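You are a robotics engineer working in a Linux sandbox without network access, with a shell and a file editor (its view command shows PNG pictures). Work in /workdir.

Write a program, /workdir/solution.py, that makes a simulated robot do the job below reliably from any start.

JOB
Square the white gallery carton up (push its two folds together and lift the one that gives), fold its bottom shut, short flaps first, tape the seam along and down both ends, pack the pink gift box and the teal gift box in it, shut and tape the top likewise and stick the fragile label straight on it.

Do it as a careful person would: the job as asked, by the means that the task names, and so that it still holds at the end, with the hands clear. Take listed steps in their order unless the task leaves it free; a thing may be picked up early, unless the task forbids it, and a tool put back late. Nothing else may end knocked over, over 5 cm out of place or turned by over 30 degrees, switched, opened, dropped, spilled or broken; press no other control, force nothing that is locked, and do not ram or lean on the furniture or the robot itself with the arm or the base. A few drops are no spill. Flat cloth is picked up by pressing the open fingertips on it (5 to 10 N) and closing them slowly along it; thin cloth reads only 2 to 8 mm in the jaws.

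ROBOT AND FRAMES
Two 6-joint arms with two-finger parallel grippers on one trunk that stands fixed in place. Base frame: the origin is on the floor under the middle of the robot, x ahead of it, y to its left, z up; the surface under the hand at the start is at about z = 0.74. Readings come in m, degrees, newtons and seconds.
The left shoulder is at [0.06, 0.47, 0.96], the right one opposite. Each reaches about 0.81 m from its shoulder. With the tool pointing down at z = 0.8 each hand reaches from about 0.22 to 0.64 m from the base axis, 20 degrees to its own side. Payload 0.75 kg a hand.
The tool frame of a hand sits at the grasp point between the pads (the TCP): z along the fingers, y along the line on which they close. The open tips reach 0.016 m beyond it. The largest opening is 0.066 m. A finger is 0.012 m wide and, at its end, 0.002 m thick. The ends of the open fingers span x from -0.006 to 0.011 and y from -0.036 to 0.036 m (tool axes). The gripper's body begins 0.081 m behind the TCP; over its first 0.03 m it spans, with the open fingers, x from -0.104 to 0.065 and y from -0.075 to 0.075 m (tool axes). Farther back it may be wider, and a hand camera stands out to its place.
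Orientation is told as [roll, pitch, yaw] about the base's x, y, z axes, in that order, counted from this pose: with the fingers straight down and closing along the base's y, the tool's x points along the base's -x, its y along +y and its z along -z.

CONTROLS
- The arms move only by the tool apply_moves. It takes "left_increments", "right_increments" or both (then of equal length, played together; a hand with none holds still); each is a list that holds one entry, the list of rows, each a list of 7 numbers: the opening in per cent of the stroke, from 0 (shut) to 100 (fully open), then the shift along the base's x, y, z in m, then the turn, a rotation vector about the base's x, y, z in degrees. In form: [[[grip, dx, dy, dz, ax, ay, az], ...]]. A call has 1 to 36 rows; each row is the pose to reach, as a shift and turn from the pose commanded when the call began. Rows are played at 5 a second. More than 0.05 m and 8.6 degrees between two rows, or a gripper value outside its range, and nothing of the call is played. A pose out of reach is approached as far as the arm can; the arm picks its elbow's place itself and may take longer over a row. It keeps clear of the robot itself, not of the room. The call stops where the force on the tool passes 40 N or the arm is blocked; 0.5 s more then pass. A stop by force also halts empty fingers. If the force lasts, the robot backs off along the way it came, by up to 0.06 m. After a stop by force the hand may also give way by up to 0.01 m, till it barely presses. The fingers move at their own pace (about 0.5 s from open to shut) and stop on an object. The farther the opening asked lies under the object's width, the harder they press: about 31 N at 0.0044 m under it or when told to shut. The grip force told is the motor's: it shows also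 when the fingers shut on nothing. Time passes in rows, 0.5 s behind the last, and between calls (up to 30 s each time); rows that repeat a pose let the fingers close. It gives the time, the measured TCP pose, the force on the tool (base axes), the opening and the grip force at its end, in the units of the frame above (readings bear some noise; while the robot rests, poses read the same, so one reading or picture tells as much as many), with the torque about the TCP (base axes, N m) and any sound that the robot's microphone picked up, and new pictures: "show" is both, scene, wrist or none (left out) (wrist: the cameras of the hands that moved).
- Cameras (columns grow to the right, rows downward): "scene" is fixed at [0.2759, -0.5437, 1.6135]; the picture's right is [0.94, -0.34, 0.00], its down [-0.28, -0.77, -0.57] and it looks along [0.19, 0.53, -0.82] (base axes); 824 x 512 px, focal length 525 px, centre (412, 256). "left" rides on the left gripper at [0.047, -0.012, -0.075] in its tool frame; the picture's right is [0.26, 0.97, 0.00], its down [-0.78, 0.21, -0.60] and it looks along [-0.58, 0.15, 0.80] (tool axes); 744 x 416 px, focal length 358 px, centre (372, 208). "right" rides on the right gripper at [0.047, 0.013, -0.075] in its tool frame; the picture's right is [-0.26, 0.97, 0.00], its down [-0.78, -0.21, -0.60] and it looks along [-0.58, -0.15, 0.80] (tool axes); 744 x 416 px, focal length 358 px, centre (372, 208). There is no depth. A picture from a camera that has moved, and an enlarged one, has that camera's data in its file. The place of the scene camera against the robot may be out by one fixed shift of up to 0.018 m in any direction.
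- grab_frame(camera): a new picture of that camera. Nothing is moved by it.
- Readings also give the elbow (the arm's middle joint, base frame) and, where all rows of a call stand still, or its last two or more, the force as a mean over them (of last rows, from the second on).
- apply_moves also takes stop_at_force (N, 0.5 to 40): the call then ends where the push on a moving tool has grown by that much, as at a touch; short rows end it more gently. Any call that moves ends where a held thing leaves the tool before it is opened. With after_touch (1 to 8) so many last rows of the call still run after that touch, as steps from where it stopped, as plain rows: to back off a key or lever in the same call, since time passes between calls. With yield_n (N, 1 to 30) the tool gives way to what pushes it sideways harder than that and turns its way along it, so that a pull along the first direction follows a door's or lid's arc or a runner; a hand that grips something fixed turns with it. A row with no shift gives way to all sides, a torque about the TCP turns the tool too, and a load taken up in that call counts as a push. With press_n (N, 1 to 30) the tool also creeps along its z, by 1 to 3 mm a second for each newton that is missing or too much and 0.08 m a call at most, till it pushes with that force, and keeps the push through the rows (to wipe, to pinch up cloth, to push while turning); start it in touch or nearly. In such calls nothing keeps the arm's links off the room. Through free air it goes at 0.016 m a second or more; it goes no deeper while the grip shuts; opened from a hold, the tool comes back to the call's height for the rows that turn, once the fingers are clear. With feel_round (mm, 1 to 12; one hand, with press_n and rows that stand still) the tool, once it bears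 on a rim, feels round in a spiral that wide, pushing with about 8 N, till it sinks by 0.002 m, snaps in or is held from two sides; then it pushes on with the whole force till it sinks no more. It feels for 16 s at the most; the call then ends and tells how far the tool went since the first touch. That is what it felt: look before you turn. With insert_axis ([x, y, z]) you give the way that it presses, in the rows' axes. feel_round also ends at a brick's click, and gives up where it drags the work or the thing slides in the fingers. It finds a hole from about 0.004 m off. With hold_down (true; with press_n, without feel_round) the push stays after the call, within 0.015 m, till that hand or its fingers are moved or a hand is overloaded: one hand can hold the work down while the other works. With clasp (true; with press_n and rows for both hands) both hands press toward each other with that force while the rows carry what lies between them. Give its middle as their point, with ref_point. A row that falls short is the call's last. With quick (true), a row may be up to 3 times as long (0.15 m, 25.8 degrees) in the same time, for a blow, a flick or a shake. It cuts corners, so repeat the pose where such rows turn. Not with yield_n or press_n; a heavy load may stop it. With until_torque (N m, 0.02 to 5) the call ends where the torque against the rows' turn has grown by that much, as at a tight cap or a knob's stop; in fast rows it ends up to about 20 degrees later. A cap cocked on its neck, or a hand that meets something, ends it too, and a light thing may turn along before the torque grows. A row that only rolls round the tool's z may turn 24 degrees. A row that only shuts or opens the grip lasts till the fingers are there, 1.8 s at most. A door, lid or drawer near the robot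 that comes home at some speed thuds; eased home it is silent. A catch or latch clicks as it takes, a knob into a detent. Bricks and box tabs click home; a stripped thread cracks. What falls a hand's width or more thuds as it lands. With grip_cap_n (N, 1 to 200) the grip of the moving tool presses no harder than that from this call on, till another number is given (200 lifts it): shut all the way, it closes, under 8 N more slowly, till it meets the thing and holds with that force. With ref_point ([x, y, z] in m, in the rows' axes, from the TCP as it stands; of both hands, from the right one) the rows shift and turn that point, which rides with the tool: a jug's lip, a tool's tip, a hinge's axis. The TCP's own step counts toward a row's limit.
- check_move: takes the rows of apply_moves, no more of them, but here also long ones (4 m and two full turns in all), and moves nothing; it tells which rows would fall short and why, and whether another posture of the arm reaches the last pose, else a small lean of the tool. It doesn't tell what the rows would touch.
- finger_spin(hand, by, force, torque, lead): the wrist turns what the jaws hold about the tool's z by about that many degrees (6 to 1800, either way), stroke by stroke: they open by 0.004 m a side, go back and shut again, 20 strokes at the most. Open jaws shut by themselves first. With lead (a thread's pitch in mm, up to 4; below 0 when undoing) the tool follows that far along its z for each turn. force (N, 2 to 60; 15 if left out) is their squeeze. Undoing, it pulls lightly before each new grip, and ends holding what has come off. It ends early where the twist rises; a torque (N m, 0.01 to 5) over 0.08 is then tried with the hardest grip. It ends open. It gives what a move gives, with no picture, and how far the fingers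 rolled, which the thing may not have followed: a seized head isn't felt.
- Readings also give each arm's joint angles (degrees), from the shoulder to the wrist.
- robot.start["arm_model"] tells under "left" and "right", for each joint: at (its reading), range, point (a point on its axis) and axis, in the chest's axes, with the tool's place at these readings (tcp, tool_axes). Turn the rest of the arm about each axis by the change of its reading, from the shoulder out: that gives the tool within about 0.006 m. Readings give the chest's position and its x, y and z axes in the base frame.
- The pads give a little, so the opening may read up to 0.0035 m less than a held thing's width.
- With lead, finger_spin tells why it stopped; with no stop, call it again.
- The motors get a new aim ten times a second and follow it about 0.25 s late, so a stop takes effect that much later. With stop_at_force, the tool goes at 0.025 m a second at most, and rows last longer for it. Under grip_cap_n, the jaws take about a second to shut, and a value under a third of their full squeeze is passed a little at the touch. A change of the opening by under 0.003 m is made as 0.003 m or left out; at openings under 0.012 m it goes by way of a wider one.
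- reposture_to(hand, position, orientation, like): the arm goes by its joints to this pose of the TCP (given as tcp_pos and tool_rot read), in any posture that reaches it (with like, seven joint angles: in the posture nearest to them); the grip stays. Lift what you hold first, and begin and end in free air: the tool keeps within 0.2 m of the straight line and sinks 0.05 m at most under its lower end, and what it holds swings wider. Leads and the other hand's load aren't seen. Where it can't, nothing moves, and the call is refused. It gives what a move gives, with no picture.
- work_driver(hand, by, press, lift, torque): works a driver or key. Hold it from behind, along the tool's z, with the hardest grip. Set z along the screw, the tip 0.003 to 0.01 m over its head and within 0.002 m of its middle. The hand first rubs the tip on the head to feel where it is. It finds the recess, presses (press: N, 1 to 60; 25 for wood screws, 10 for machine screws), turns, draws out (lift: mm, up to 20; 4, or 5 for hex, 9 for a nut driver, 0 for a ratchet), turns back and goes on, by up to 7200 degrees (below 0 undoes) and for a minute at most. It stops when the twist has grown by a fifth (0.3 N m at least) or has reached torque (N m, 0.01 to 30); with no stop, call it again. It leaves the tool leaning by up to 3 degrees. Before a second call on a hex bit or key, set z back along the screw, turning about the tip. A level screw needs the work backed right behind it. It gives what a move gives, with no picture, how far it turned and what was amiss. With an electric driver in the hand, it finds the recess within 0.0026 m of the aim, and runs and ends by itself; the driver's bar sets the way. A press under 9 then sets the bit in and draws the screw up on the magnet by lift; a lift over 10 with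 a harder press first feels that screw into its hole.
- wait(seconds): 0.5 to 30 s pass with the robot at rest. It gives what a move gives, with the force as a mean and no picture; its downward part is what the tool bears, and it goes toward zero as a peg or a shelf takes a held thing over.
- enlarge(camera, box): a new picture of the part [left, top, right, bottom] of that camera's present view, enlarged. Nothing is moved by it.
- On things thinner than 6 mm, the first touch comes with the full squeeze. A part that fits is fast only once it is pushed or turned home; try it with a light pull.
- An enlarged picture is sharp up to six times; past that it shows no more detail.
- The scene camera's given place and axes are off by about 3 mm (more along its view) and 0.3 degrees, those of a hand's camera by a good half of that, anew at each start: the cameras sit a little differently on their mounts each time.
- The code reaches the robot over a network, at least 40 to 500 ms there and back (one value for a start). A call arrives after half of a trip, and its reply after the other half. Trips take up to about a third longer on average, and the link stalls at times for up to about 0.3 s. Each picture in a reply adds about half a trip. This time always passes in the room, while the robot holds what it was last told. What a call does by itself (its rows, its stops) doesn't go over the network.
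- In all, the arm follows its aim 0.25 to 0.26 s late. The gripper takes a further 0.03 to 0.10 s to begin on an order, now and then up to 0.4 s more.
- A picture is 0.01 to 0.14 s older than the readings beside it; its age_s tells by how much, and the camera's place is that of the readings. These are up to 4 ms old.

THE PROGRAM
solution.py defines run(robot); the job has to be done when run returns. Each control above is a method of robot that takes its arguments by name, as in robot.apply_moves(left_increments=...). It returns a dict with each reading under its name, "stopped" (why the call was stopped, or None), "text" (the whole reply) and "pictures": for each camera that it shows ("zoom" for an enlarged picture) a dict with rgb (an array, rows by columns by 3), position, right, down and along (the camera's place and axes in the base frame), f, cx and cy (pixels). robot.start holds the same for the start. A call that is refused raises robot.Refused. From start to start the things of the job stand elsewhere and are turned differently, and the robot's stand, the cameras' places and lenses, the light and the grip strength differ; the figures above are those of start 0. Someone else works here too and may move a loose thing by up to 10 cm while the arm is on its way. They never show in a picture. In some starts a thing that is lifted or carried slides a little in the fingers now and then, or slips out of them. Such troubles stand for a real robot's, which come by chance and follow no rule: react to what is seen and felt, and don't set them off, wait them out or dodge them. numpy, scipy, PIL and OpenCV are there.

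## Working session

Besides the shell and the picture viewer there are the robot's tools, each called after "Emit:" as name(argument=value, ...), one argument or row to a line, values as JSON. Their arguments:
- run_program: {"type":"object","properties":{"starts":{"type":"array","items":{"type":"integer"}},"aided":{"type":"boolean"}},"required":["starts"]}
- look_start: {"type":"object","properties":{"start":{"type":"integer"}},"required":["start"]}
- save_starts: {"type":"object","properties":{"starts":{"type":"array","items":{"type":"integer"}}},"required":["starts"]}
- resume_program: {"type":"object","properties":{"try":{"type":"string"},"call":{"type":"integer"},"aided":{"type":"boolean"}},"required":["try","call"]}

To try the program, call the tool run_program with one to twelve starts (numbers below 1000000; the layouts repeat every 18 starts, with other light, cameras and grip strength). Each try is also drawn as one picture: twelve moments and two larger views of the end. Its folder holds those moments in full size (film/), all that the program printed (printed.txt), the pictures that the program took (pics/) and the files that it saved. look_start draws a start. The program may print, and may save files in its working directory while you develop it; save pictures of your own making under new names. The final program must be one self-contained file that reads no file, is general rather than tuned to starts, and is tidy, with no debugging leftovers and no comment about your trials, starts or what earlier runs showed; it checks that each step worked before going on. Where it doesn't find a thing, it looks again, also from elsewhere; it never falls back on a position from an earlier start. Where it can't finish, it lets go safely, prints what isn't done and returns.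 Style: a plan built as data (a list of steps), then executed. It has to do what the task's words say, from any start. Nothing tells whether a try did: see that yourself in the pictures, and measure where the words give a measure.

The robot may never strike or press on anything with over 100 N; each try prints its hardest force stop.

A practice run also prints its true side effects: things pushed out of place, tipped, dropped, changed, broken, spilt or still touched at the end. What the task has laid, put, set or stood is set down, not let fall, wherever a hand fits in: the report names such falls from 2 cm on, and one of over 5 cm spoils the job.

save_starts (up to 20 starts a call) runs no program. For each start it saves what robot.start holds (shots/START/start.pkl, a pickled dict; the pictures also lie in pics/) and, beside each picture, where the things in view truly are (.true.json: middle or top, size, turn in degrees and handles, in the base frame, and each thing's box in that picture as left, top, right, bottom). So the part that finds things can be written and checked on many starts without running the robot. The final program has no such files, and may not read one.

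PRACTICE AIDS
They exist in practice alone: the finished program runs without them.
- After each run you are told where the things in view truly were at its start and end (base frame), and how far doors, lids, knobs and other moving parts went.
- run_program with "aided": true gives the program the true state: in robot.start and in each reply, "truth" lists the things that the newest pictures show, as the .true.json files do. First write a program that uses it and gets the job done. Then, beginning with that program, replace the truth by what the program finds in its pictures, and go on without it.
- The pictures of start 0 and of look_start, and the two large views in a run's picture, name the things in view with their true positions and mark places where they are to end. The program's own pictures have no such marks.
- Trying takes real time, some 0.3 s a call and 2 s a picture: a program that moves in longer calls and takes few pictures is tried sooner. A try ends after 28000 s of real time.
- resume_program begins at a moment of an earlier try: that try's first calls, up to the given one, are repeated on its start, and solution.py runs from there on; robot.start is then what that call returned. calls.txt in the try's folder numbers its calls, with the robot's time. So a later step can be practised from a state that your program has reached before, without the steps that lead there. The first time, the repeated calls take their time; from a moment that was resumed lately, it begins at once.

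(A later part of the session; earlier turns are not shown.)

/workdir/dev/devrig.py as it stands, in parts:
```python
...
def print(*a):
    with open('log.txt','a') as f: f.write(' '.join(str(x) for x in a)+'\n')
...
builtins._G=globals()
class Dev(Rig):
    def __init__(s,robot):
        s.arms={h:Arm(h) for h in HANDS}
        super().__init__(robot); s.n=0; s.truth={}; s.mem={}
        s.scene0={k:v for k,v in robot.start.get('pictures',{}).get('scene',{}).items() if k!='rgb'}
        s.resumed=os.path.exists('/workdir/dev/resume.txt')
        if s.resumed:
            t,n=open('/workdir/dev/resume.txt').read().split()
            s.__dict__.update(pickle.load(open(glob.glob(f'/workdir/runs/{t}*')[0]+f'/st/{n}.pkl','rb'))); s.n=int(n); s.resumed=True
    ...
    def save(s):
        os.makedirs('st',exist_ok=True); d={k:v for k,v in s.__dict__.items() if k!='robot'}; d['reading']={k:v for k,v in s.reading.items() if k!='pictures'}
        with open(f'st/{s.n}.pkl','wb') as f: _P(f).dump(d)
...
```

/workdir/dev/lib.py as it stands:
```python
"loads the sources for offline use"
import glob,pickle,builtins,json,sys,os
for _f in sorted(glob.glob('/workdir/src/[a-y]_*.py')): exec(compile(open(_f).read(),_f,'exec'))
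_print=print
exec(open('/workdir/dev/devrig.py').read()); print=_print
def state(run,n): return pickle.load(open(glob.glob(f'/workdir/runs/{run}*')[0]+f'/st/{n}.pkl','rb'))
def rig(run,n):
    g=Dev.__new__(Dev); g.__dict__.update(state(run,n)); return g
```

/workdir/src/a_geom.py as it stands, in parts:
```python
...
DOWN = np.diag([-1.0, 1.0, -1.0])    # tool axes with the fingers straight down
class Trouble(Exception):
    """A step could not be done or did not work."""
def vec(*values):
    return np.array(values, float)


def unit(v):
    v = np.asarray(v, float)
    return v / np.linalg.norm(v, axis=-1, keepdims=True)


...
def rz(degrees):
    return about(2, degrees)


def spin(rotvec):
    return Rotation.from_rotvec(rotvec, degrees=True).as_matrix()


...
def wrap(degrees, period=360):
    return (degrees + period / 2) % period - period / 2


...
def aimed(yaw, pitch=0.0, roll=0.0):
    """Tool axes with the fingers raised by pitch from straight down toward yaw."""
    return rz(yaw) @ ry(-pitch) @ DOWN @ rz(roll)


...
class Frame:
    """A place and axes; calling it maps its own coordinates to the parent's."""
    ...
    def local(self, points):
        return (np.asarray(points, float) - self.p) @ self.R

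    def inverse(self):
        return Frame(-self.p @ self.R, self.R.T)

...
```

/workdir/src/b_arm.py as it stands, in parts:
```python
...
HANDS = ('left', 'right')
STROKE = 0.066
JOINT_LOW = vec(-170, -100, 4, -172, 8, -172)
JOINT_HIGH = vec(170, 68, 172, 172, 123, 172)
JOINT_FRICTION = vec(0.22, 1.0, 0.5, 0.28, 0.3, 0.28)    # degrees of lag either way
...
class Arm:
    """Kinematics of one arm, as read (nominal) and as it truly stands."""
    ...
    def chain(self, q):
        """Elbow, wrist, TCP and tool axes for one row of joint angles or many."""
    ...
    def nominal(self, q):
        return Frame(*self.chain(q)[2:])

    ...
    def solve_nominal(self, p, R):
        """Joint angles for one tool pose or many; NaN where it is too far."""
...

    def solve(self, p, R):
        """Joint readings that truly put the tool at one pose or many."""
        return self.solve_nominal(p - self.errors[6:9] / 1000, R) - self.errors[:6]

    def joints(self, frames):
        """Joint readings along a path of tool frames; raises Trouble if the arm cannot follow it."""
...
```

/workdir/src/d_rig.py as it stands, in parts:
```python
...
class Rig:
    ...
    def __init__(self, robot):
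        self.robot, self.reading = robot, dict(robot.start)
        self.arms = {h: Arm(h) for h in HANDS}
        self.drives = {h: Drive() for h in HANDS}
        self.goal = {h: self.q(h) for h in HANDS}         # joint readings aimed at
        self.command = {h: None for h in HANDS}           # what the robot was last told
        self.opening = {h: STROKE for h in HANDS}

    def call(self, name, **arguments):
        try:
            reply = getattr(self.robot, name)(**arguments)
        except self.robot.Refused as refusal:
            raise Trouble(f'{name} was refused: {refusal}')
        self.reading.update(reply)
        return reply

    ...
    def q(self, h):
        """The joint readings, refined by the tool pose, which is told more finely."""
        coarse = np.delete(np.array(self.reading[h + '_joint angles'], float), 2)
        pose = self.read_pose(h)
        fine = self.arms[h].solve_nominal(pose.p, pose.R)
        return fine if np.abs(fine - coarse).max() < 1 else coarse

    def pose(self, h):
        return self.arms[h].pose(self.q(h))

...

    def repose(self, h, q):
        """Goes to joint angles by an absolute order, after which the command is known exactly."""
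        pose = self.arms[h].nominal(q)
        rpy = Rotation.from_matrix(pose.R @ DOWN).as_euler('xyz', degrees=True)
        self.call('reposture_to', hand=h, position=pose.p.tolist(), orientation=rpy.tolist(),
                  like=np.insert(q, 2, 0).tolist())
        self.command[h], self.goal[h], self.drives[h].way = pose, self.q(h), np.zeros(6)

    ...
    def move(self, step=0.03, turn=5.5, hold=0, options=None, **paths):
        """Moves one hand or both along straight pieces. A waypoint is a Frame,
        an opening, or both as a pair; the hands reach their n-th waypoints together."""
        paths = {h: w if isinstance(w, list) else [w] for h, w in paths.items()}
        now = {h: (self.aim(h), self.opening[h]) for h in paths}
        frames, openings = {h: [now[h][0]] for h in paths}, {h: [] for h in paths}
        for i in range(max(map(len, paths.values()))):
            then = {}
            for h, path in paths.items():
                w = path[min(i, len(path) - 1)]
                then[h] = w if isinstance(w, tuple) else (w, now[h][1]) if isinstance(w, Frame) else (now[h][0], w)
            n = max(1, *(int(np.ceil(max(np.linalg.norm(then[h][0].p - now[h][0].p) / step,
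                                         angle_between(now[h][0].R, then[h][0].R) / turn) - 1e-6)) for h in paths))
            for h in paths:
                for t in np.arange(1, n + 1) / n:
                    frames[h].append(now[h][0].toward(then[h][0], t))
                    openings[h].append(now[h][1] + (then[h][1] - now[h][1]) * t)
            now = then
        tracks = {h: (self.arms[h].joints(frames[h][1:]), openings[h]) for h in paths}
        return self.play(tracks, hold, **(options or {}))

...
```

View /workdir/pics/m.png

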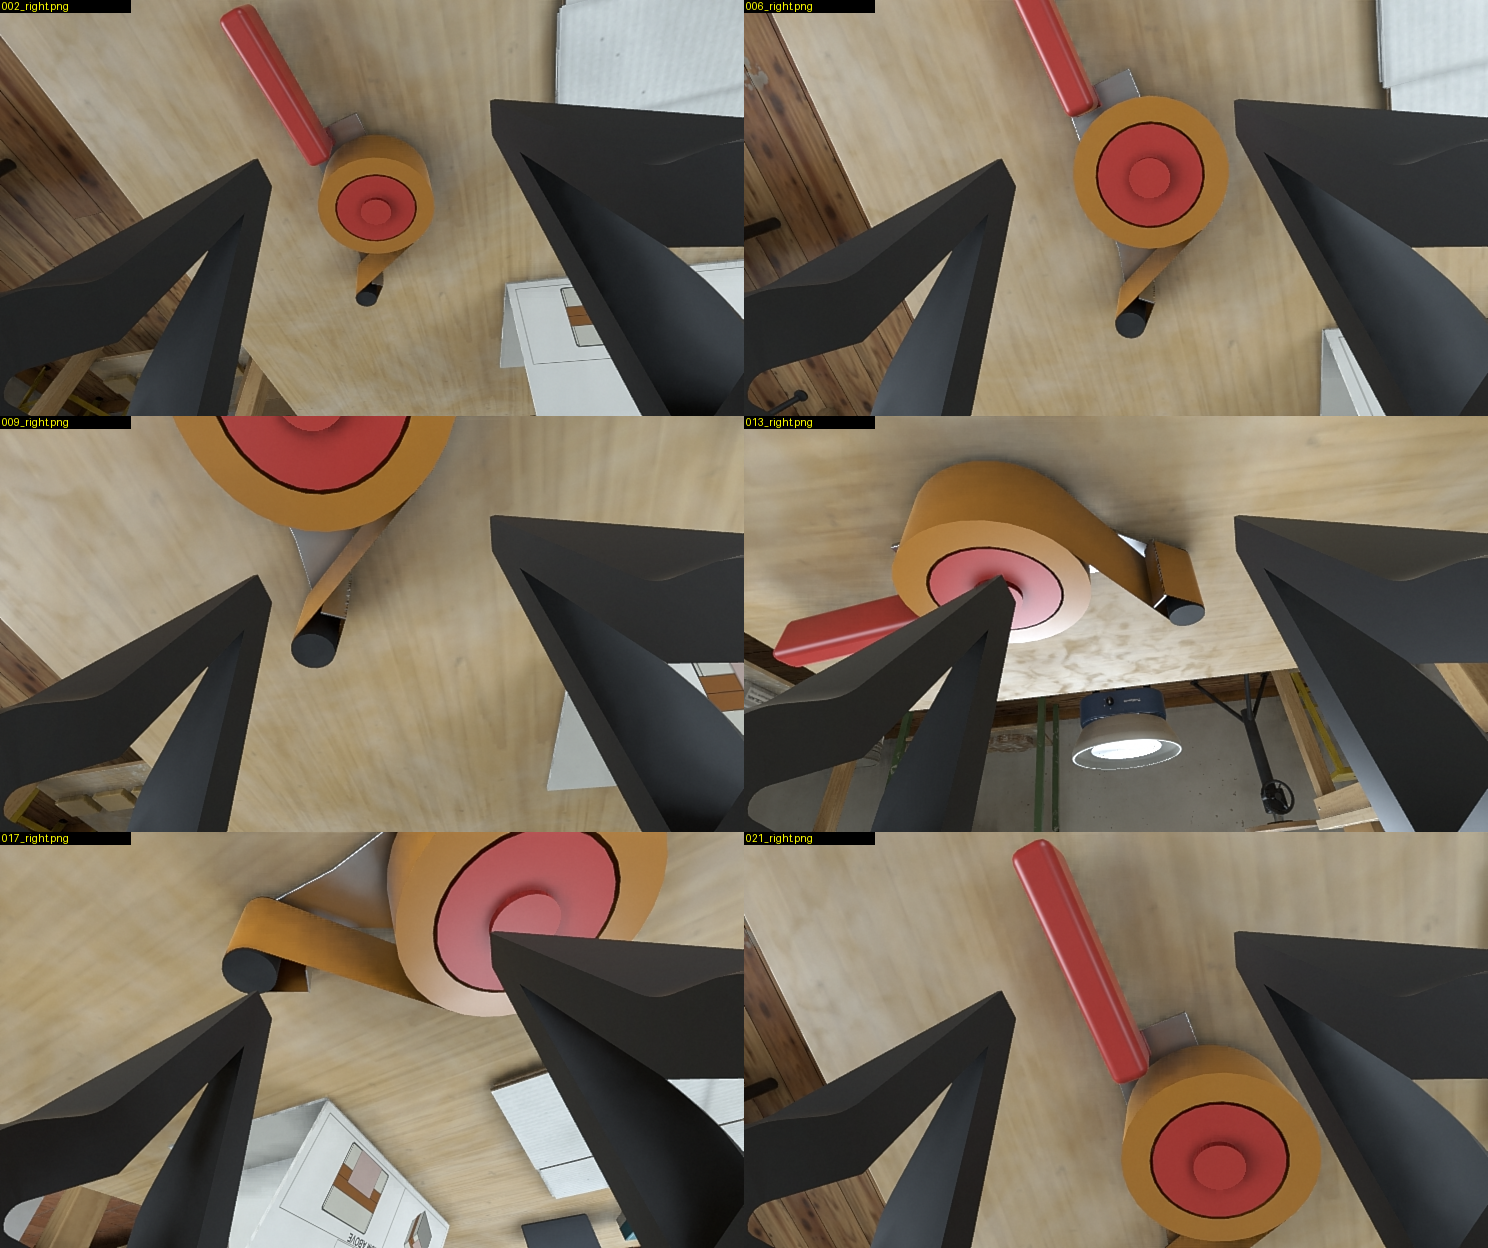

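```bash
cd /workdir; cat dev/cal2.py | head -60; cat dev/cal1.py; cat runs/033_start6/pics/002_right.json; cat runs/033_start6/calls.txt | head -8
```

```text
exec(open('/workdir/dev/cal1.py').read().split("if __name__")[0])
J=[0,1,3,4,5,6]
def torque(h,q):
    "gravity torque per joint, point masses"
    def U(q):
        p,T,e,w=fk(h,q); return 0.8*(e[2]+SH[h][2])/2+0.75*(e[2]+w[2])/2+0.1*w[2]+0.75*(p-0.11*T[:,2]-0.01*T[:,0])[2]
    return np.array([(U(q+0.01*np.eye(7)[j])-U(q-0.01*np.eye(7)[j]))/np.radians(0.02)*9.81 for j in J])
def true_cam(h,d,x,mode):
    q=d['q'].copy(); q[J]+=x[:6]
    if 'g' in mode: q[J]-=np.r_[0,x[12:17]]*d['tau']
    if 'b' in mode: q[J]-=x[17:23]*d['dir']
    p,T=fk(h,q)[:2]; p0,T0=fk(h,d['q'])[:2]
    o,R=cam(d['pic']); o=T0.T@(o-p0); R=T0.T@R
    if 'o' in mode: p=p+x[23:26]/1000
    return p+T@(o+x[6:9]/1000),T@Rot.from_rotvec(x[9:12],degrees=True).as_matrix()@R
for s in (6,7,2):
    D=pickle.load(open(f'/workdir/runs/020_start{s}/fit.pkl','rb'))
    for h in ('left','right'):
        V=[d for d in D if d['cam']==h]; last=None
        for d in V:
            d['q']=ik(h,np.array(d['r'][h+'_tcp_pos']),rpy2R(d['r'][h+'_tool_rot'])); d['tau']=torque(h,d['q'])
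            d['dir']=np.zeros(6) if last is None else np.sign(d['q']-last)[J]; last=d['q']
        V=[d for d in V if np.abs(d['fit']['x'][3:]).max()<0.03]
        for mode in ('','o','g','go','b','gb','gbo'):
            def f(x):
                r=[((prj(d['pic'],*true_cam(h,d,x,mode),d['fit']['P'])-d['fit']['tgt'])*d['fit']['n']).sum(1) for d in V]
                return np.r_[np.concatenate(r),x[:6]/5,x[6:9]/2,x[9:12]/0.2,x[12:23]/2,x[23:]/10]
            r=least_squares(f,np.zeros(26),loss='soft_l1',f_scale=0.5); e=np.abs(r.fun[:-26]); x=r.x.round(1)
            print(s,h[0],f'{mode:3} med {np.median(e):.2f} p90 {np.percentile(e,90):.2f}',x[:6],x[6:9],x[9:12],r.x[12:17].round(2) if 'g' in mode else '',r.x[17:23].round(2) if 'b' in mode else '',x[23:] if 'o' in mode else '')
exec(open('/workdir/dev/kin.py').read())
import pickle,cv2,sys
from scipy.optimize import least_squares
from scipy.ndimage import map_coordinates
def cam(pic): return np.array(pic['position']),Rot.from_matrix(np.c_[pic['right'],pic['down'],pic['along']]).as_matrix()
def prj(pic,o,R,P):
    d=(P-o)@R; return np.c_[pic['cx']+pic['f']*d[:,0]/d[:,2],pic['cy']+pic['f']*d[:,1]/d[:,2]]-0.5
def zt(y): return np.where(y>-0.04,0.747+(0.1-y)*0.035,0.7521)
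def model(c):
    S=[]
    for s in (-1,1):
        S+=[((s*.121,-.237),(s*.121,-.043),(s,0)),((s*.055,-.237),(s*.121,-.237),(0,-1)),((s*.055,.097),(s*.117,.097),(0,1)),
            ((s*.056,-.043),(s*.119,-.043),(0,1)),((s*.056,-.037),(s*.115,-.037),(0,-1))]
    P=[];N=[];K=[]
    for k,(a,b,n) in enumerate(S):
        m=int(np.linalg.norm(np.subtract(a,b))/0.005)
        for t in (np.arange(m)+.5)/m:
            p=np.add(a,t*np.subtract(b,a)); P.append([c[0]+p[0],c[1]+p[1],zt(p[1])]); N.append([*n,0]); K.append(k%5)
    return np.array(P),np.array(N,float),np.array(K)
def fit(pic,c):
    img=cv2.GaussianBlur(pic['rgb'].astype(np.float32),(0,0),0.7); o0,R0_=cam(pic); P,N,K=model(c)
    lum=img.mean(2); chroma=(img[...,0]-img[...,2])/(img[...,0]+img[...,2]+10)
    poly=np.array([[c[0]+x,c[1]+y,.75] for x,y in((-.12,.097),(.12,.097),(.12,-.237),(-.12,-.237))])
    def mask(o,R):
        m=np.zeros(lum.shape,np.uint8); cv2.fillPoly(m,[prj(pic,o,R,poly).round().astype(np.int32)],1); return m>0
    fing=cv2.dilate((cv2.morphologyEx((lum<95)&(chroma<0.15)&True,0,None) if 0 else cv2.morphologyEx(((lum<100)&(chroma<0.13)).astype(np.uint8),cv2.MORPH_OPEN,np.ones((13,13)))),np.ones((9,9)))>0
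    m=mask(o0,R0_)&~fing; ref=np.percentile(chroma[m],25); L=np.median(lum[m])
    card=((chroma<ref+0.07)&(lum>0.65*L)).astype(np.float32)*2-1; card[fing]=0
    pose=lambda x:(o0+x[3:],Rot.from_rotvec(x[:3]).as_matrix()@R0_)
    best=(-1e9,None); small=card[::4,::4]
    for a in np.arange(-8,9,1.):
      for b in np.arange(-8,9,1.):
        for r in (-5,-2.5,0,2.5,5):
            x=np.r_[R0_@np.radians([a,b,r]),0,0,0]; mm=np.zeros(small.shape,np.uint8); cv2.fillPoly(mm,[(prj(pic,*pose(x),poly)/4).round().astype(np.int32)],1)
            s=small[mm>0].sum()
            if s>best[0]: best=(s,x)
    x=best[1]
    for rad in (20,14,9,6,4,3,3):
        u=prj(pic,*pose(x),P); t3=np.cross(N,[0,0,1]); t=prj(pic,*pose(x),P+0.001*t3)-u; n=np.c_[t[:,1],-t[:,0]]; n/=np.linalg.norm(n,axis=1)[:,None]
        n*=np.sign(((prj(pic,*pose(x),P+0.001*N)-u)*n).sum(1))[:,None]
        s=np.arange(-rad-2,rad+2.1,0.5); X=u[:,None]+n[:,None]*s[None,:,None]
        smp=lambda im:map_coordinates(im,[X[...,1],X[...,0]],order=1,cval=np.nan)
        v=smp(img[...,2]); ok=np.isfinite(v).all(1)&(smp(fing.astype(float)).max(1)==0)
        gr=np.nan_to_num(v[:,:-4]-v[:,4:]); j=gr.argmax(1).clip(1,gr.shape[1]-2); i=np.arange(len(j))
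        a,b,cc=gr[i,j-1],gr[i,j],gr[i,j+1]; d=s[2:-2][j]+0.25*(a-cc)/np.minimum(a-2*b+cc,-1e-3); ok&=(b>12)&(np.abs(d)<rad)
        tgt=u+n*d[:,None]
        f=lambda x:np.r_[((prj(pic,*pose(x),P[ok])-tgt[ok])*n[ok]).sum(1),x[3:]/(0.005 if rad>9 else 0.03)]
        r=least_squares(f,x,loss='cauchy',f_scale=max(.4,rad/8)); x=r.x
    res=r.fun[:-3]; cov=np.linalg.inv(r.jac.T@r.jac+1e-6*np.eye(6))
    return dict(x=x,pose=pose(x),P=P[ok],K=K[ok],tgt=tgt[ok],n=n[ok],res=res,sd=np.sqrt(np.diag(cov)))
if __name__=='__main__':
  for s in (6,7,2):
    D=pickle.load(open(f'/workdir/runs/020_start{s}/data.pkl','rb')); c=D[-1]['truth']['carton']['centre']; ims=[]
    for d in D:
        f=d['fit']=fit(d['pic'],c); h=d['cam']; im=d['pic']['rgb'].copy()
        for u in prj(d['pic'],*f['pose'],f['P']): cv2.circle(im,tuple(int(round(x)) for x in u),2,(255,0,0),-1)
        ims.append(cv2.resize(im,(372,208)))
        if h!='scene':
            o,R=f['pose']; T=R@CAM[h][1].T; p=o-T@CAM[h][0]; e=p-d['r'][h+'_tcp_pos']
        else: e=f['x'][3:]
        print(s,h[0],len(f['res']),f"{np.median(np.abs(f['res'])):.2f}",'rot',np.degrees(f['x'][:3]).round(1),'tcp',(e*1000).round(0),'sd',(f['sd'][3:]*1000).round(0).max())
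    pickle.dump(D,open(f'/workdir/runs/020_start{s}/fit.pkl','wb'))
    cv2.imwrite(f'/workdir/pics/cal{s}.png',np.vstack([np.hstack(ims[i:i+5]) for i in range(0,30,5)])[...,::-1])
{"position": [0.3546, -0.3867, 1.0649], "right": [0.2274, 0.9722, -0.0564], "down": [0.799, -0.1531, 0.5815], "along": [0.5566, -0.1773, -0.8116], "f": 358.4, "cx": 372.0, "cy": 208.0, "age_s": 0.026}1 1.8 s reposture_to
2 2.0 s grab_frame
3 3.8 s apply_moves
4 5.0 s apply_moves
5 5.2 s grab_frame
6 6.8 s apply_moves
7 8.1 s apply_moves
8 8.3 s grab_frame
```

```bash
cd /workdir; cat > src/c_view.py <<'E'
# ----------------------------------------------------------------- cameras

CAMERA_PLACE = {'left': vec(0.047, -0.012, -0.075), 'right': vec(0.047, 0.013, -0.075)}


class View:
    """A picture, with the camera's place as told and as it truly is."""

    def __init__(self, picture, arm=None, q=None):
        self.rgb = np.asarray(picture['rgb'])[..., :3]
        self.f, self.centre = picture['f'], vec(picture['cx'], picture['cy']) - 0.5
        axes = np.column_stack([picture['right'], picture['down'], picture['along']])
        self.told = Frame(picture['position'], Rotation.from_matrix(axes).as_matrix())
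        self.arm, self.q, self.frame = arm, q, self.told

    def camera(self, errors):
        """The camera's true frame, given the errors of its arm or, for the scene camera, its own."""
        if self.arm is None:
            return Frame(self.told.p + errors[:3] / 1000, spin(errors[3:]) @ self.told.R)
        mount = self.arm.nominal(self.q).inverse() @ self.told
        return self.arm.pose(self.q, errors) @ Frame(mount.p + errors[9:12] / 1000, spin(errors[12:]) @ mount.R)

    def project(self, points, frame=None):
        d = (frame or self.frame).local(points)
        return self.centre + self.f * d[..., :2] / np.maximum(d[..., 2:], 1e-3)

    def rays(self, pixels):
        u = (np.asarray(pixels, float) - self.centre) / self.f
        return np.concatenate([u, np.ones_like(u[..., :1])], -1) @ self.frame.R.T

    def onto(self, pixels, z):
        """The points at height z that these pixels show."""
        d = self.rays(pixels)
        return self.frame.p + d * (z - self.frame.p[2]) / d[..., 2:]

    def sample(self, image, points, outside=0):
        """The image resampled at a grid of points in the room."""
        u = self.project(points).astype(np.float32)
        return cv2.remap(image, u[..., 0], u[..., 1], cv2.INTER_LINEAR, borderValue=outside)


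E
python3 - <<'E'
s=open('/workdir/src/d_rig.py').read()
s=s.replace("""        self.opening = {h: STROKE for h in HANDS}

""","""        self.opening = {h: STROKE for h in HANDS}
        self.scene_errors = np.zeros(6)

""",1)
s=s.replace("""    def repose(""","""    def view(self, camera, picture=None):
        picture = picture or self.call('grab_frame', camera=camera)['pictures'][camera]
        view = View(picture) if camera == 'scene' else View(picture, self.arms[camera], self.q(camera))
        view.frame = view.camera(self.scene_errors if camera == 'scene' else self.arms[camera].errors)
        return view

    def repose(""",1)
open('/workdir/src/d_rig.py','w').write(s)
E
cat >> dev/lib.py <<'E'
from PIL import Image
def loadpic(path):
    p=json.load(open(path[:-4]+'.json')); p['rgb']=np.array(Image.open(path).convert('RGB')); return p
def views(run):
    "(call number, camera, View) of all grab_frame pictures of a run"
    d=glob.glob(f'/workdir/runs/{run}*')[0]; out=[]
    files=[f for f in sorted(glob.glob(d+'/pics/*.png')) if not os.path.basename(f).startswith('000')]
    calls=[int(l.split()[0]) for l in open(d+'/calls.txt') if 'grab_frame' in l or 'enlarge' in l]
    for f,n in zip(files,calls[-len(files):]):
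        cam=f.split('_')[-1][:-4]; g=rig(run,n); g.__dict__.setdefault('scene_errors',np.zeros(6))
        out.append((n,cam,g.view('scene' if cam=='zoom' else cam,loadpic(f))))
    return out
def plan_view(v,F,xr,yr,res=0.0005,grid=0.02):
    xs=np.arange(xr[0],xr[1],res); ys=np.arange(yr[1],yr[0],-res); P=F(np.stack([*np.meshgrid(xs,ys),np.zeros((len(ys),len(xs)))],-1))
    im=v.sample(v.rgb,P).copy()
    if grid:
        for x in np.arange(np.ceil(xr[0]/grid),xr[1]/grid)*grid:
            u=int(round((x-xr[0])/res)); im[::3,min(u,len(xs)-1)]=(0,255,255); cv2.putText(im,f'{x*1000:.0f}',(u+1,10),0,0.35,(0,0,255))
        for y in np.arange(np.ceil(yr[0]/grid),yr[1]/grid)*grid:
            u=int(round((yr[1]-y)/res)); im[min(u,len(ys)-1),::3]=(0,255,255); cv2.putText(im,f'{y*1000:.0f}',(1,u-2),0,0.35,(0,0,255))
    return im
def show(ims,cols=1,name='m'):
    h=max(i.shape[0] for i in ims); w=max(i.shape[1] for i in ims); rows=-(-len(ims)//cols); M=np.zeros((rows*h,cols*w,3),np.uint8)
    for k,i in enumerate(ims): M[k//cols*h:k//cols*h+i.shape[0],k%cols*w:k%cols*w+i.shape[1]]=i if i.ndim==3 else i[...,None]
    Image.fromarray(M).save(f'/workdir/pics/{name}.png')
E
python3 - <<'E'
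exec(open('/workdir/dev/lib.py').read())
V=views('033'); G=Frame([0.503,-0.453,0],rz(10))
show([plan_view(V[1][2],G+Z*0.793,(-0.17,0.17),(-0.08,0.08)),plan_view(V[5][2],G+Z*0.789,(-0.17,0.17),(-0.08,0.08)),plan_view(V[2][2],G+Z*0.794,(0.08,0.165),(-0.02,0.02),0.000125,0.005),plan_view(V[1][2],G+Z*0.743,(-0.17,0.17),(-0.08,0.08))],2)
E
```

```text
(no output)
```

View /workdir/pics/m.png

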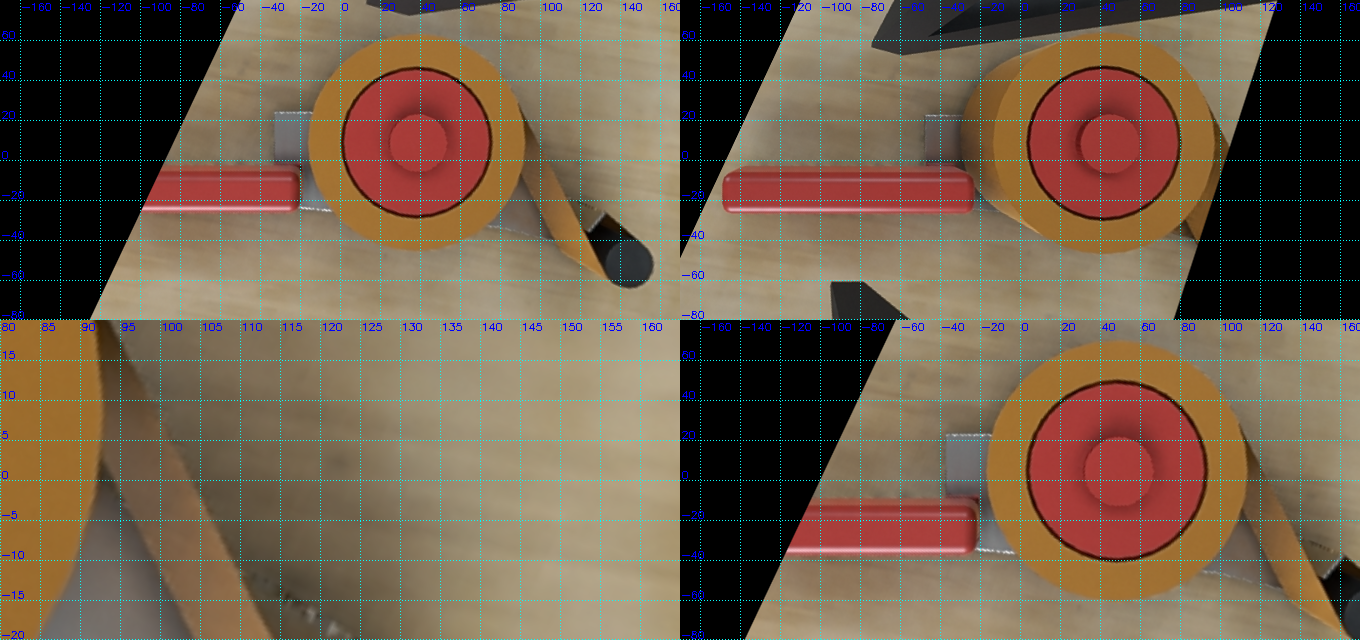

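```bash
cd /workdir; python3 - <<'E'
exec(open('/workdir/dev/lib.py').read())
V=views('033'); G=Frame([0.503,-0.453,0],rz(10))
ims=[plan_view(V[k][2],G+Z*0.794,(0.095,0.165),(-0.07,-0.01),0.000125,0.005) for k in (2,4)]
ims.append(cv2.resize(V[3][2].rgb[100:230,340:490],None,fx=3.7,fy=3.7,interpolation=cv2.INTER_CUBIC))
ims.append(cv2.resize(V[2][2].rgb[140:270,250:400],None,fx=3.7,fy=3.7,interpolation=cv2.INTER_CUBIC))
show(ims,2)
E
```

```text
(no output)
```

View /workdir/pics/m.png

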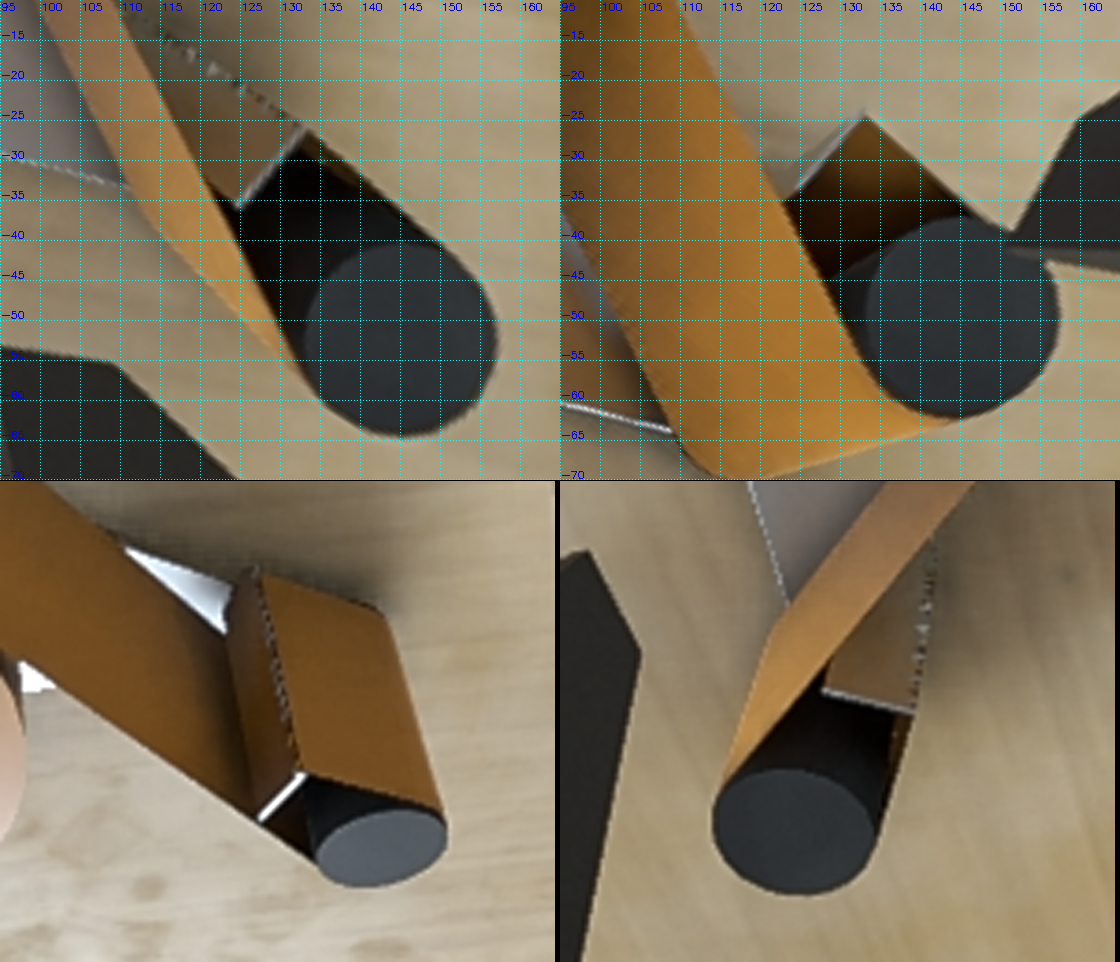

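```bash
cd /workdir
cat > src/e_space.py <<'E'
# -------------------------------------------------------------- free space


class Boxes:
    """Oriented boxes: middles, axes and half sizes, with any leading dimensions."""

    def __init__(self, middle, axes, half):
        self.middle, self.axes, self.half = middle, axes, np.broadcast_to(half, middle.shape)

    @staticmethod
    def spanning(*spans):
        """Boxes along the axes, each given as (x0, x1, y0, y1, z0, z1)."""
        s = np.array(spans, float).reshape(-1, 3, 2)
        return Boxes(s.mean(2), np.tile(np.eye(3), (len(s), 1, 1)), np.abs(s[..., 1] - s[..., 0]) / 2)

    @staticmethod
    def join(parts):
        return Boxes(np.concatenate([b.middle for b in parts], -2), np.concatenate([b.axes for b in parts], -3),
                     np.concatenate([b.half for b in parts], -2))

    def carried(self, p, R):
        """The boxes, moved by one pose or by many."""
        return Boxes(p[..., None, :] + self.middle @ np.swapaxes(R, -1, -2), R[..., None, :, :] @ self.axes, self.half)

    def at(self, frame):
        return self.carried(frame.p, frame.R)

    def gaps(self, other, most=0.05):
        """For each of many poses of these boxes, their least separation from the others, capped."""
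        shape = self.middle.shape[:1] + other.middle.shape[-2:]
        middle, half = np.broadcast_to(other.middle, shape), np.broadcast_to(other.half, shape)
        axes = np.broadcast_to(other.axes, shape + (3,))
        offset = np.einsum('nakj,nkji->naki', self.middle[:, :, None] - middle[:, None], axes)
        rough = np.linalg.norm(np.maximum(np.abs(offset) - half[:, None], 0), axis=-1)
        n, a, k = np.nonzero(rough - np.linalg.norm(self.half, axis=-1)[..., None] < most)
        t, ha, hb = offset[n, a, k], self.half[n, a], half[n, k]
        edges = np.swapaxes(self.axes[n, a], -1, -2) @ axes[n, k]
        crossed = np.cross(edges[:, :, None], np.eye(3)).reshape(-1, 9, 3)
        length = np.linalg.norm(crossed, axis=-1, keepdims=True)
        normals = np.concatenate([edges, np.broadcast_to(np.eye(3), edges.shape),
                                  np.where(length > 1e-3, crossed / np.maximum(length, 1e-3), X)], 1)
        apart = (np.abs(normals @ t[..., None]) - np.abs(normals) @ hb[..., None]
                 - np.abs(normals @ np.swapaxes(edges, -1, -2)) @ ha[..., None]).max((1, 2))
        gaps = np.full(shape[0], float(most))
        np.minimum.at(gaps, n, apart)
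        return gaps


HAND_BODY = Boxes.spanning((-0.030, 0.032, -0.076, 0.076, -0.104, -0.079),    # rail
                           (-0.114, 0.014, -0.025, 0.025, -0.143, -0.101),    # motor and depth camera
                           (0.030, 0.068, -0.033, 0.033, -0.098, -0.076),     # small camera
                           (-0.035, 0.035, -0.035, 0.035, -0.235, -0.140))    # wrist
FINGER_SLICES = ((-0.004, 0.014, 0.008, 0.000, 0.017), (-0.009, 0.019, 0.015, -0.020, 0.000),
                 (-0.015, 0.026, 0.025, -0.045, -0.020), (-0.027, 0.032, 0.028, -0.079, -0.045))
TRUNK = Boxes.spanning((-0.3, 0.17, -0.62, 0.62, 0.5, 0.833))


def hand_boxes(opening, skip=0):
    """The hand in tool axes, without the first skip slices of its fingers."""
    fingers = [(x0, x1, side * opening / 2, side * (opening / 2 + thick), z0, z1)
               for x0, x1, thick, z0, z1 in FINGER_SLICES[skip:] for side in (1, -1)]
    return Boxes.join([HAND_BODY, Boxes.spanning(*fingers)]) if fingers else HAND_BODY


def link_boxes(a, b, radius):
    along = unit(b - a)
    across = unit(np.cross(Z + 0.01 * X, along))
    half = np.linalg.norm(b - a, axis=-1, keepdims=True) / 2 * X + radius * vec(0.7, 1, 1)
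    axes = np.stack([along, across, np.cross(along, across)], -1)
    return Boxes(((a + b) / 2)[..., None, :], axes[..., None, :, :], half[..., None, :])


def arm_boxes(arm, q, tool):
    """The arm at these joint readings, with the boxes that ride on its tool."""
    elbow, wrist, p, R = arm.chain(q + arm.errors[:6])
    shift = arm.errors[6:9] / 1000
    return Boxes.join([tool.carried(p + shift, R), link_boxes(elbow + shift, wrist + shift, 0.038),
                       link_boxes(arm.shoulder + 0 * elbow, elbow, 0.04)])


def find_route(start, goal, gaps, margin=0.015):
    """Corners of a way in joint space along which gaps(q) stays over the margin,
    or over as much of it as the two ends have themselves."""
    ends = gaps(np.array([start, goal]))
    if ends[1] < -0.002:
        raise Trouble('there is no room for the hand')
    weight = vec(1, 1, 0.7, 0.4, 0.5, 0.3)

    def free(a, b):
        q = a + (b - a) * np.linspace(0, 1, 2 + int(np.abs((b - a) * weight).max() / 1.0))[:, None]
        need = np.minimum(*(gap - 0.001 + 0.0008 * np.abs((q - end) * weight).max(1)
                            for gap, end in zip(ends, (start, goal))))
        return (gaps(q) >= np.minimum(need, margin)).all()

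    if free(start, goal):
        return [goal]
    random = np.random.default_rng(0)
    trees = [[start], [-1]], [[goal], [-1]]
    low = np.maximum(np.minimum(start, goal) - vec(35, 45, 35, 50, 45, 60), JOINT_LOW)
    high = np.minimum(np.maximum(start, goal) + vec(35, 15, 35, 50, 45, 60), JOINT_HIGH)
    for i in range(4000):
        (nodes, parents), (others, _) = trees[i % 2], trees[1 - i % 2]
        sample = random.uniform(low, high)
        near = int(np.argmin(np.linalg.norm((np.array(nodes) - sample) * weight, axis=1)))
        reach = random.choice([4, 10, 25]) / np.linalg.norm((sample - nodes[near]) * weight)
        new = nodes[near] + (sample - nodes[near]) * min(1, reach)
        if not free(nodes[near], new):
            continue
        nodes.append(new)
        parents.append(near)
        meet = int(np.argmin(np.linalg.norm((np.array(others) - new) * weight, axis=1)))
        if free(new, others[meet]):
            break
    else:
        raise Trouble('no free way was found for the arm')
    halves = []
    for (nodes, parents), k in zip(trees, (len(nodes) - 1, meet)[::1 - 2 * (i % 2)]):
        halves.append([])
        while k >= 0:
            halves[-1].append(nodes[k])
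            k = parents[k]
    way = halves[0][::-1] + halves[1]
    for _ in range(60):
        if len(way) < 3:
            break
        a, b = np.sort(random.uniform(0, len(way) - 1, 2))
        qa, qb = (way[int(s)] + (way[int(s) + 1] - way[int(s)]) * (s % 1) for s in (a, b))
        if int(a) < int(b) and free(qa, qb):
            way = way[:int(a) + 1] + [qa, qb] + way[int(b) + 1:]
    corners, k = [], 0
    while k < len(way) - 1:
        k = next(j for j in range(len(way) - 1, k, -1) if j == k + 1 or free(way[k], way[j]))
        corners.append(way[k])
    return corners


E
python3 - <<'E'
exec(open('/workdir/dev/lib.py').read())
import time
a=Arm('right'); ob=Boxes.join([TRUNK,Boxes.spanning((0.25,1.2,-1,1,0.6,0.74),(0.37,0.57,-0.3,-0.1,0.74,0.95))])
q0=a.joints([Frame(vec(0.47,-0.42,0.8),DOWN)])[0]; q1=a.joints([Frame(vec(0.28,-0.1,0.8),aimed(60,30))])[0]
tool=hand_boxes(0.066); G=lambda q:arm_boxes(a,q,tool).gaps(ob)
print(G(np.array([q0,q1])))
t=time.time(); print(np.round(find_route(q0,q1,G))); print(time.time()-t)
E
grep -n "leaflet" -r runs/020*/log.txt | head -2; python3 - <<'E'
import pickle
for s in (6,7,2):
    d=pickle.load(open(f'/workdir/runs/020_start{s}/data.pkl','rb'))
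    print(s,[ v for k,v in d[-1]['truth'].items() if 'leaflet' in k or 'feeder' in k],d[-1]['truth']['carton']['centre'])
E
```

```text
6 [{'name': 'label feeder', 'centre': [0.611, 0.259, 0.777], 'size': [0.12, 0.118, 0.075], 'yaw': -93.0, 'tilt': 0, 'foot_top_z': [0.74, 0.815]}] [0.47, -0.02, 0.742]
7 [{'name': 'label feeder', 'centre': [0.568, 0.254, 0.777], 'size': [0.12, 0.118, 0.075], 'yaw': -86.0, 'tilt': 0, 'foot_top_z': [0.74, 0.815]}, {'name': 'carton leaflet', 'centre': [0.779, -0.093, 0.873], 'size': [0.42, 0.193, 0.265], 'yaw': -89.0, 'tilt': 0, 'foot_top_z': [0.74, 1.005]}] [0.42, -0.02, 0.742]
2 [{'name': 'label feeder', 'centre': [0.673, 0.14, 0.777], 'size': [0.12, 0.118, 0.075], 'yaw': -91.0, 'tilt': 0, 'foot_top_z': [0.74, 0.815]}, {'name': 'carton leaflet', 'centre': [0.878, -0.205, 0.873], 'size': [0.42, 0.193, 0.265], 'yaw': -93.0, 'tilt': 0, 'foot_top_z': [0.74, 1.005]}] [0.52, -0.12, 0.742]Traceback (most recent call last):
  File "<stdin>", line 4, in <module>
  File "/workdir/src/b_arm.py", line 76, in joints
    raise Trouble(f'the {self.name} hand cannot reach {frames[i].p.round(3)} (joints {q[i].round()})')
Trouble: the right hand cannot reach [ 0.28 -0.1   0.8 ] (joints [ 59.  20. 125.   6.   5.  -7.])
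grep: runs/020*/log.txt: No such file or directory
```

```bash
cd /workdir; python3 - <<'E'
import pickle
st=pickle.load(open('shots/6/start.pkl','rb'))
m=st['arm_model']['right']
print([(j.get('range')) for j in m['joints']] if 'joints' in m else m)
s=open('src/b_arm.py').read()
s=s.replace("JOINT_LOW = vec(-170, -100, 4, -172, 8, -172)","JOINT_LOW = vec(-170, -100, 4, -174, -102, -174)").replace("vec(170, 68, 172, 172, 123, 172)","vec(170, 68, 172, 174, 123, 174)")
a=s.index("    def solve(self, p, R):")
s=s[:a]+'''    def solve(self, frames):
        """Joint readings along a path of true tool frames, for both postures of the wrist."""
        p, R = np.array([f.p for f in frames]), np.array([f.R for f in frames])
        q = self.solve_nominal(p - self.errors[6:9] / 1000, R)
        both = np.array([q, flipped(q)]) - self.errors[:6]
        return both[:, :1] + np.cumsum(wrap(np.diff(both, axis=1, prepend=both[:, :1])), axis=1)

    def follow(self, frames, start):
        """Joint readings along a path that begins at start; raises Trouble if the arm cannot follow it."""
        q = min(self.solve(frames), key=lambda q: np.abs(wrap(q[0] - start)).sum())
        q = q - 360 * np.round((q[0] - start) / 360)
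        bad = ~(leeway(q) >= -3)
        if bad.any():
            i = int(np.argmax(bad))
            raise Trouble(f'the {self.name} hand cannot reach {frames[i].p.round(3)} (joints {q[i].round()})')
        return q


def flipped(q):
    """The other posture of the wrist for the same tool pose."""
    return wrap(q * vec(1, 1, 1, 1, -1, 1) + vec(0, 0, 0, 180, 0, 180))


def leeway(q):
    """Degrees left to the nearest joint limit."""
    return np.minimum(q - JOINT_LOW, JOINT_HIGH - q).min(-1)


'''
open('src/b_arm.py','w').write(s)
s=open('src/d_rig.py').read()
s=s.replace("""        return fine if np.abs(fine - coarse).max() < 1 else coarse
""","""        return next((q for q in (fine, flipped(fine)) if np.abs(q - coarse).max() < 0.5), coarse)
""")
s=s.replace("self.arms[h].joints(frames[h][1:])","self.arms[h].follow(frames[h], self.goal[h])[1:]")
open('src/d_rig.py','w').write(s)
s=open('dev/devrig.py').read()
s=s.replace("class Dev(Rig):","Arm.joints=lambda s,fr:max(s.solve(fr),key=lambda q:(leeway(q).min()>0)+0.5*(q[0,4]>0))\nclass Dev(Rig):")
open('dev/devrig.py','w').write(s)
E
python3 - <<'E'
exec(open('/workdir/dev/lib.py').read())
import time
a=Arm('right'); ob=Boxes.join([TRUNK,Boxes.spanning((0.25,1.2,-1,1,0.6,0.74),(0.37,0.57,-0.3,-0.1,0.74,0.95))])
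q0=a.joints([Frame(vec(0.47,-0.42,0.8),DOWN)])[0]; q1=a.joints([Frame(vec(0.28,-0.1,0.8),aimed(60,20))])[0]
tool=hand_boxes(0.066); G=lambda q:arm_boxes(a,q,tool).gaps(ob)
print(G(np.array([q0,q1])))
t=time.time(); print(np.round(find_route(q0,q1,G))); print(time.time()-t)
E
```

```text
{'at': [61.32, 23.68, 0.0, 54.58, 0.09, 102.37, 61.22], 'range': [[-175.0, 175.0], [-104.0, 70.0], [0.0, 0.0], [2.0, 178.0], [-175.0, 175.0], [-105.0, 126.0], [-175.0, 175.0]], 'point': [[0.06, -0.47, -0.0481], [0.06, -0.47, 0.0], [0.06, -0.47, 0.0], [0.144, -0.3164, 0.2508], [0.238, -0.1446, 0.2915], [0.285, -0.0587, 0.3118], [0.2843, -0.0597, 0.2071]], 'axis': [[0.0, 0.0, 1.0], [-0.8773, 0.4799, 0.0], [0.0, 0.0, 0.0], [-0.8773, 0.4799, 0.0], [0.4699, 0.859, 0.2034], [-0.8774, 0.4797, 0.0015], [-0.0066, -0.009, -0.9999]], 'slides': [False, False, False, False, False, False, False], 'tcp': [0.2837, -0.0605, 0.1121], 'tool_axes': [[-1.0, -0.0012, 0.0058], [-0.0013, 1.0, -0.009], [-0.0058, -0.009, -0.9999]]}
[0.043      0.02359648]
[[ 15.  -4. 114. -13.  26.  11.]
 [ 43.  -3. 112.  -5.  39.  -7.]
 [ 65.  -0. 111.   2.  49. -21.]
 [ 59.  22. 118.   1.  20.  -2.]]
0.18615078926086426
```

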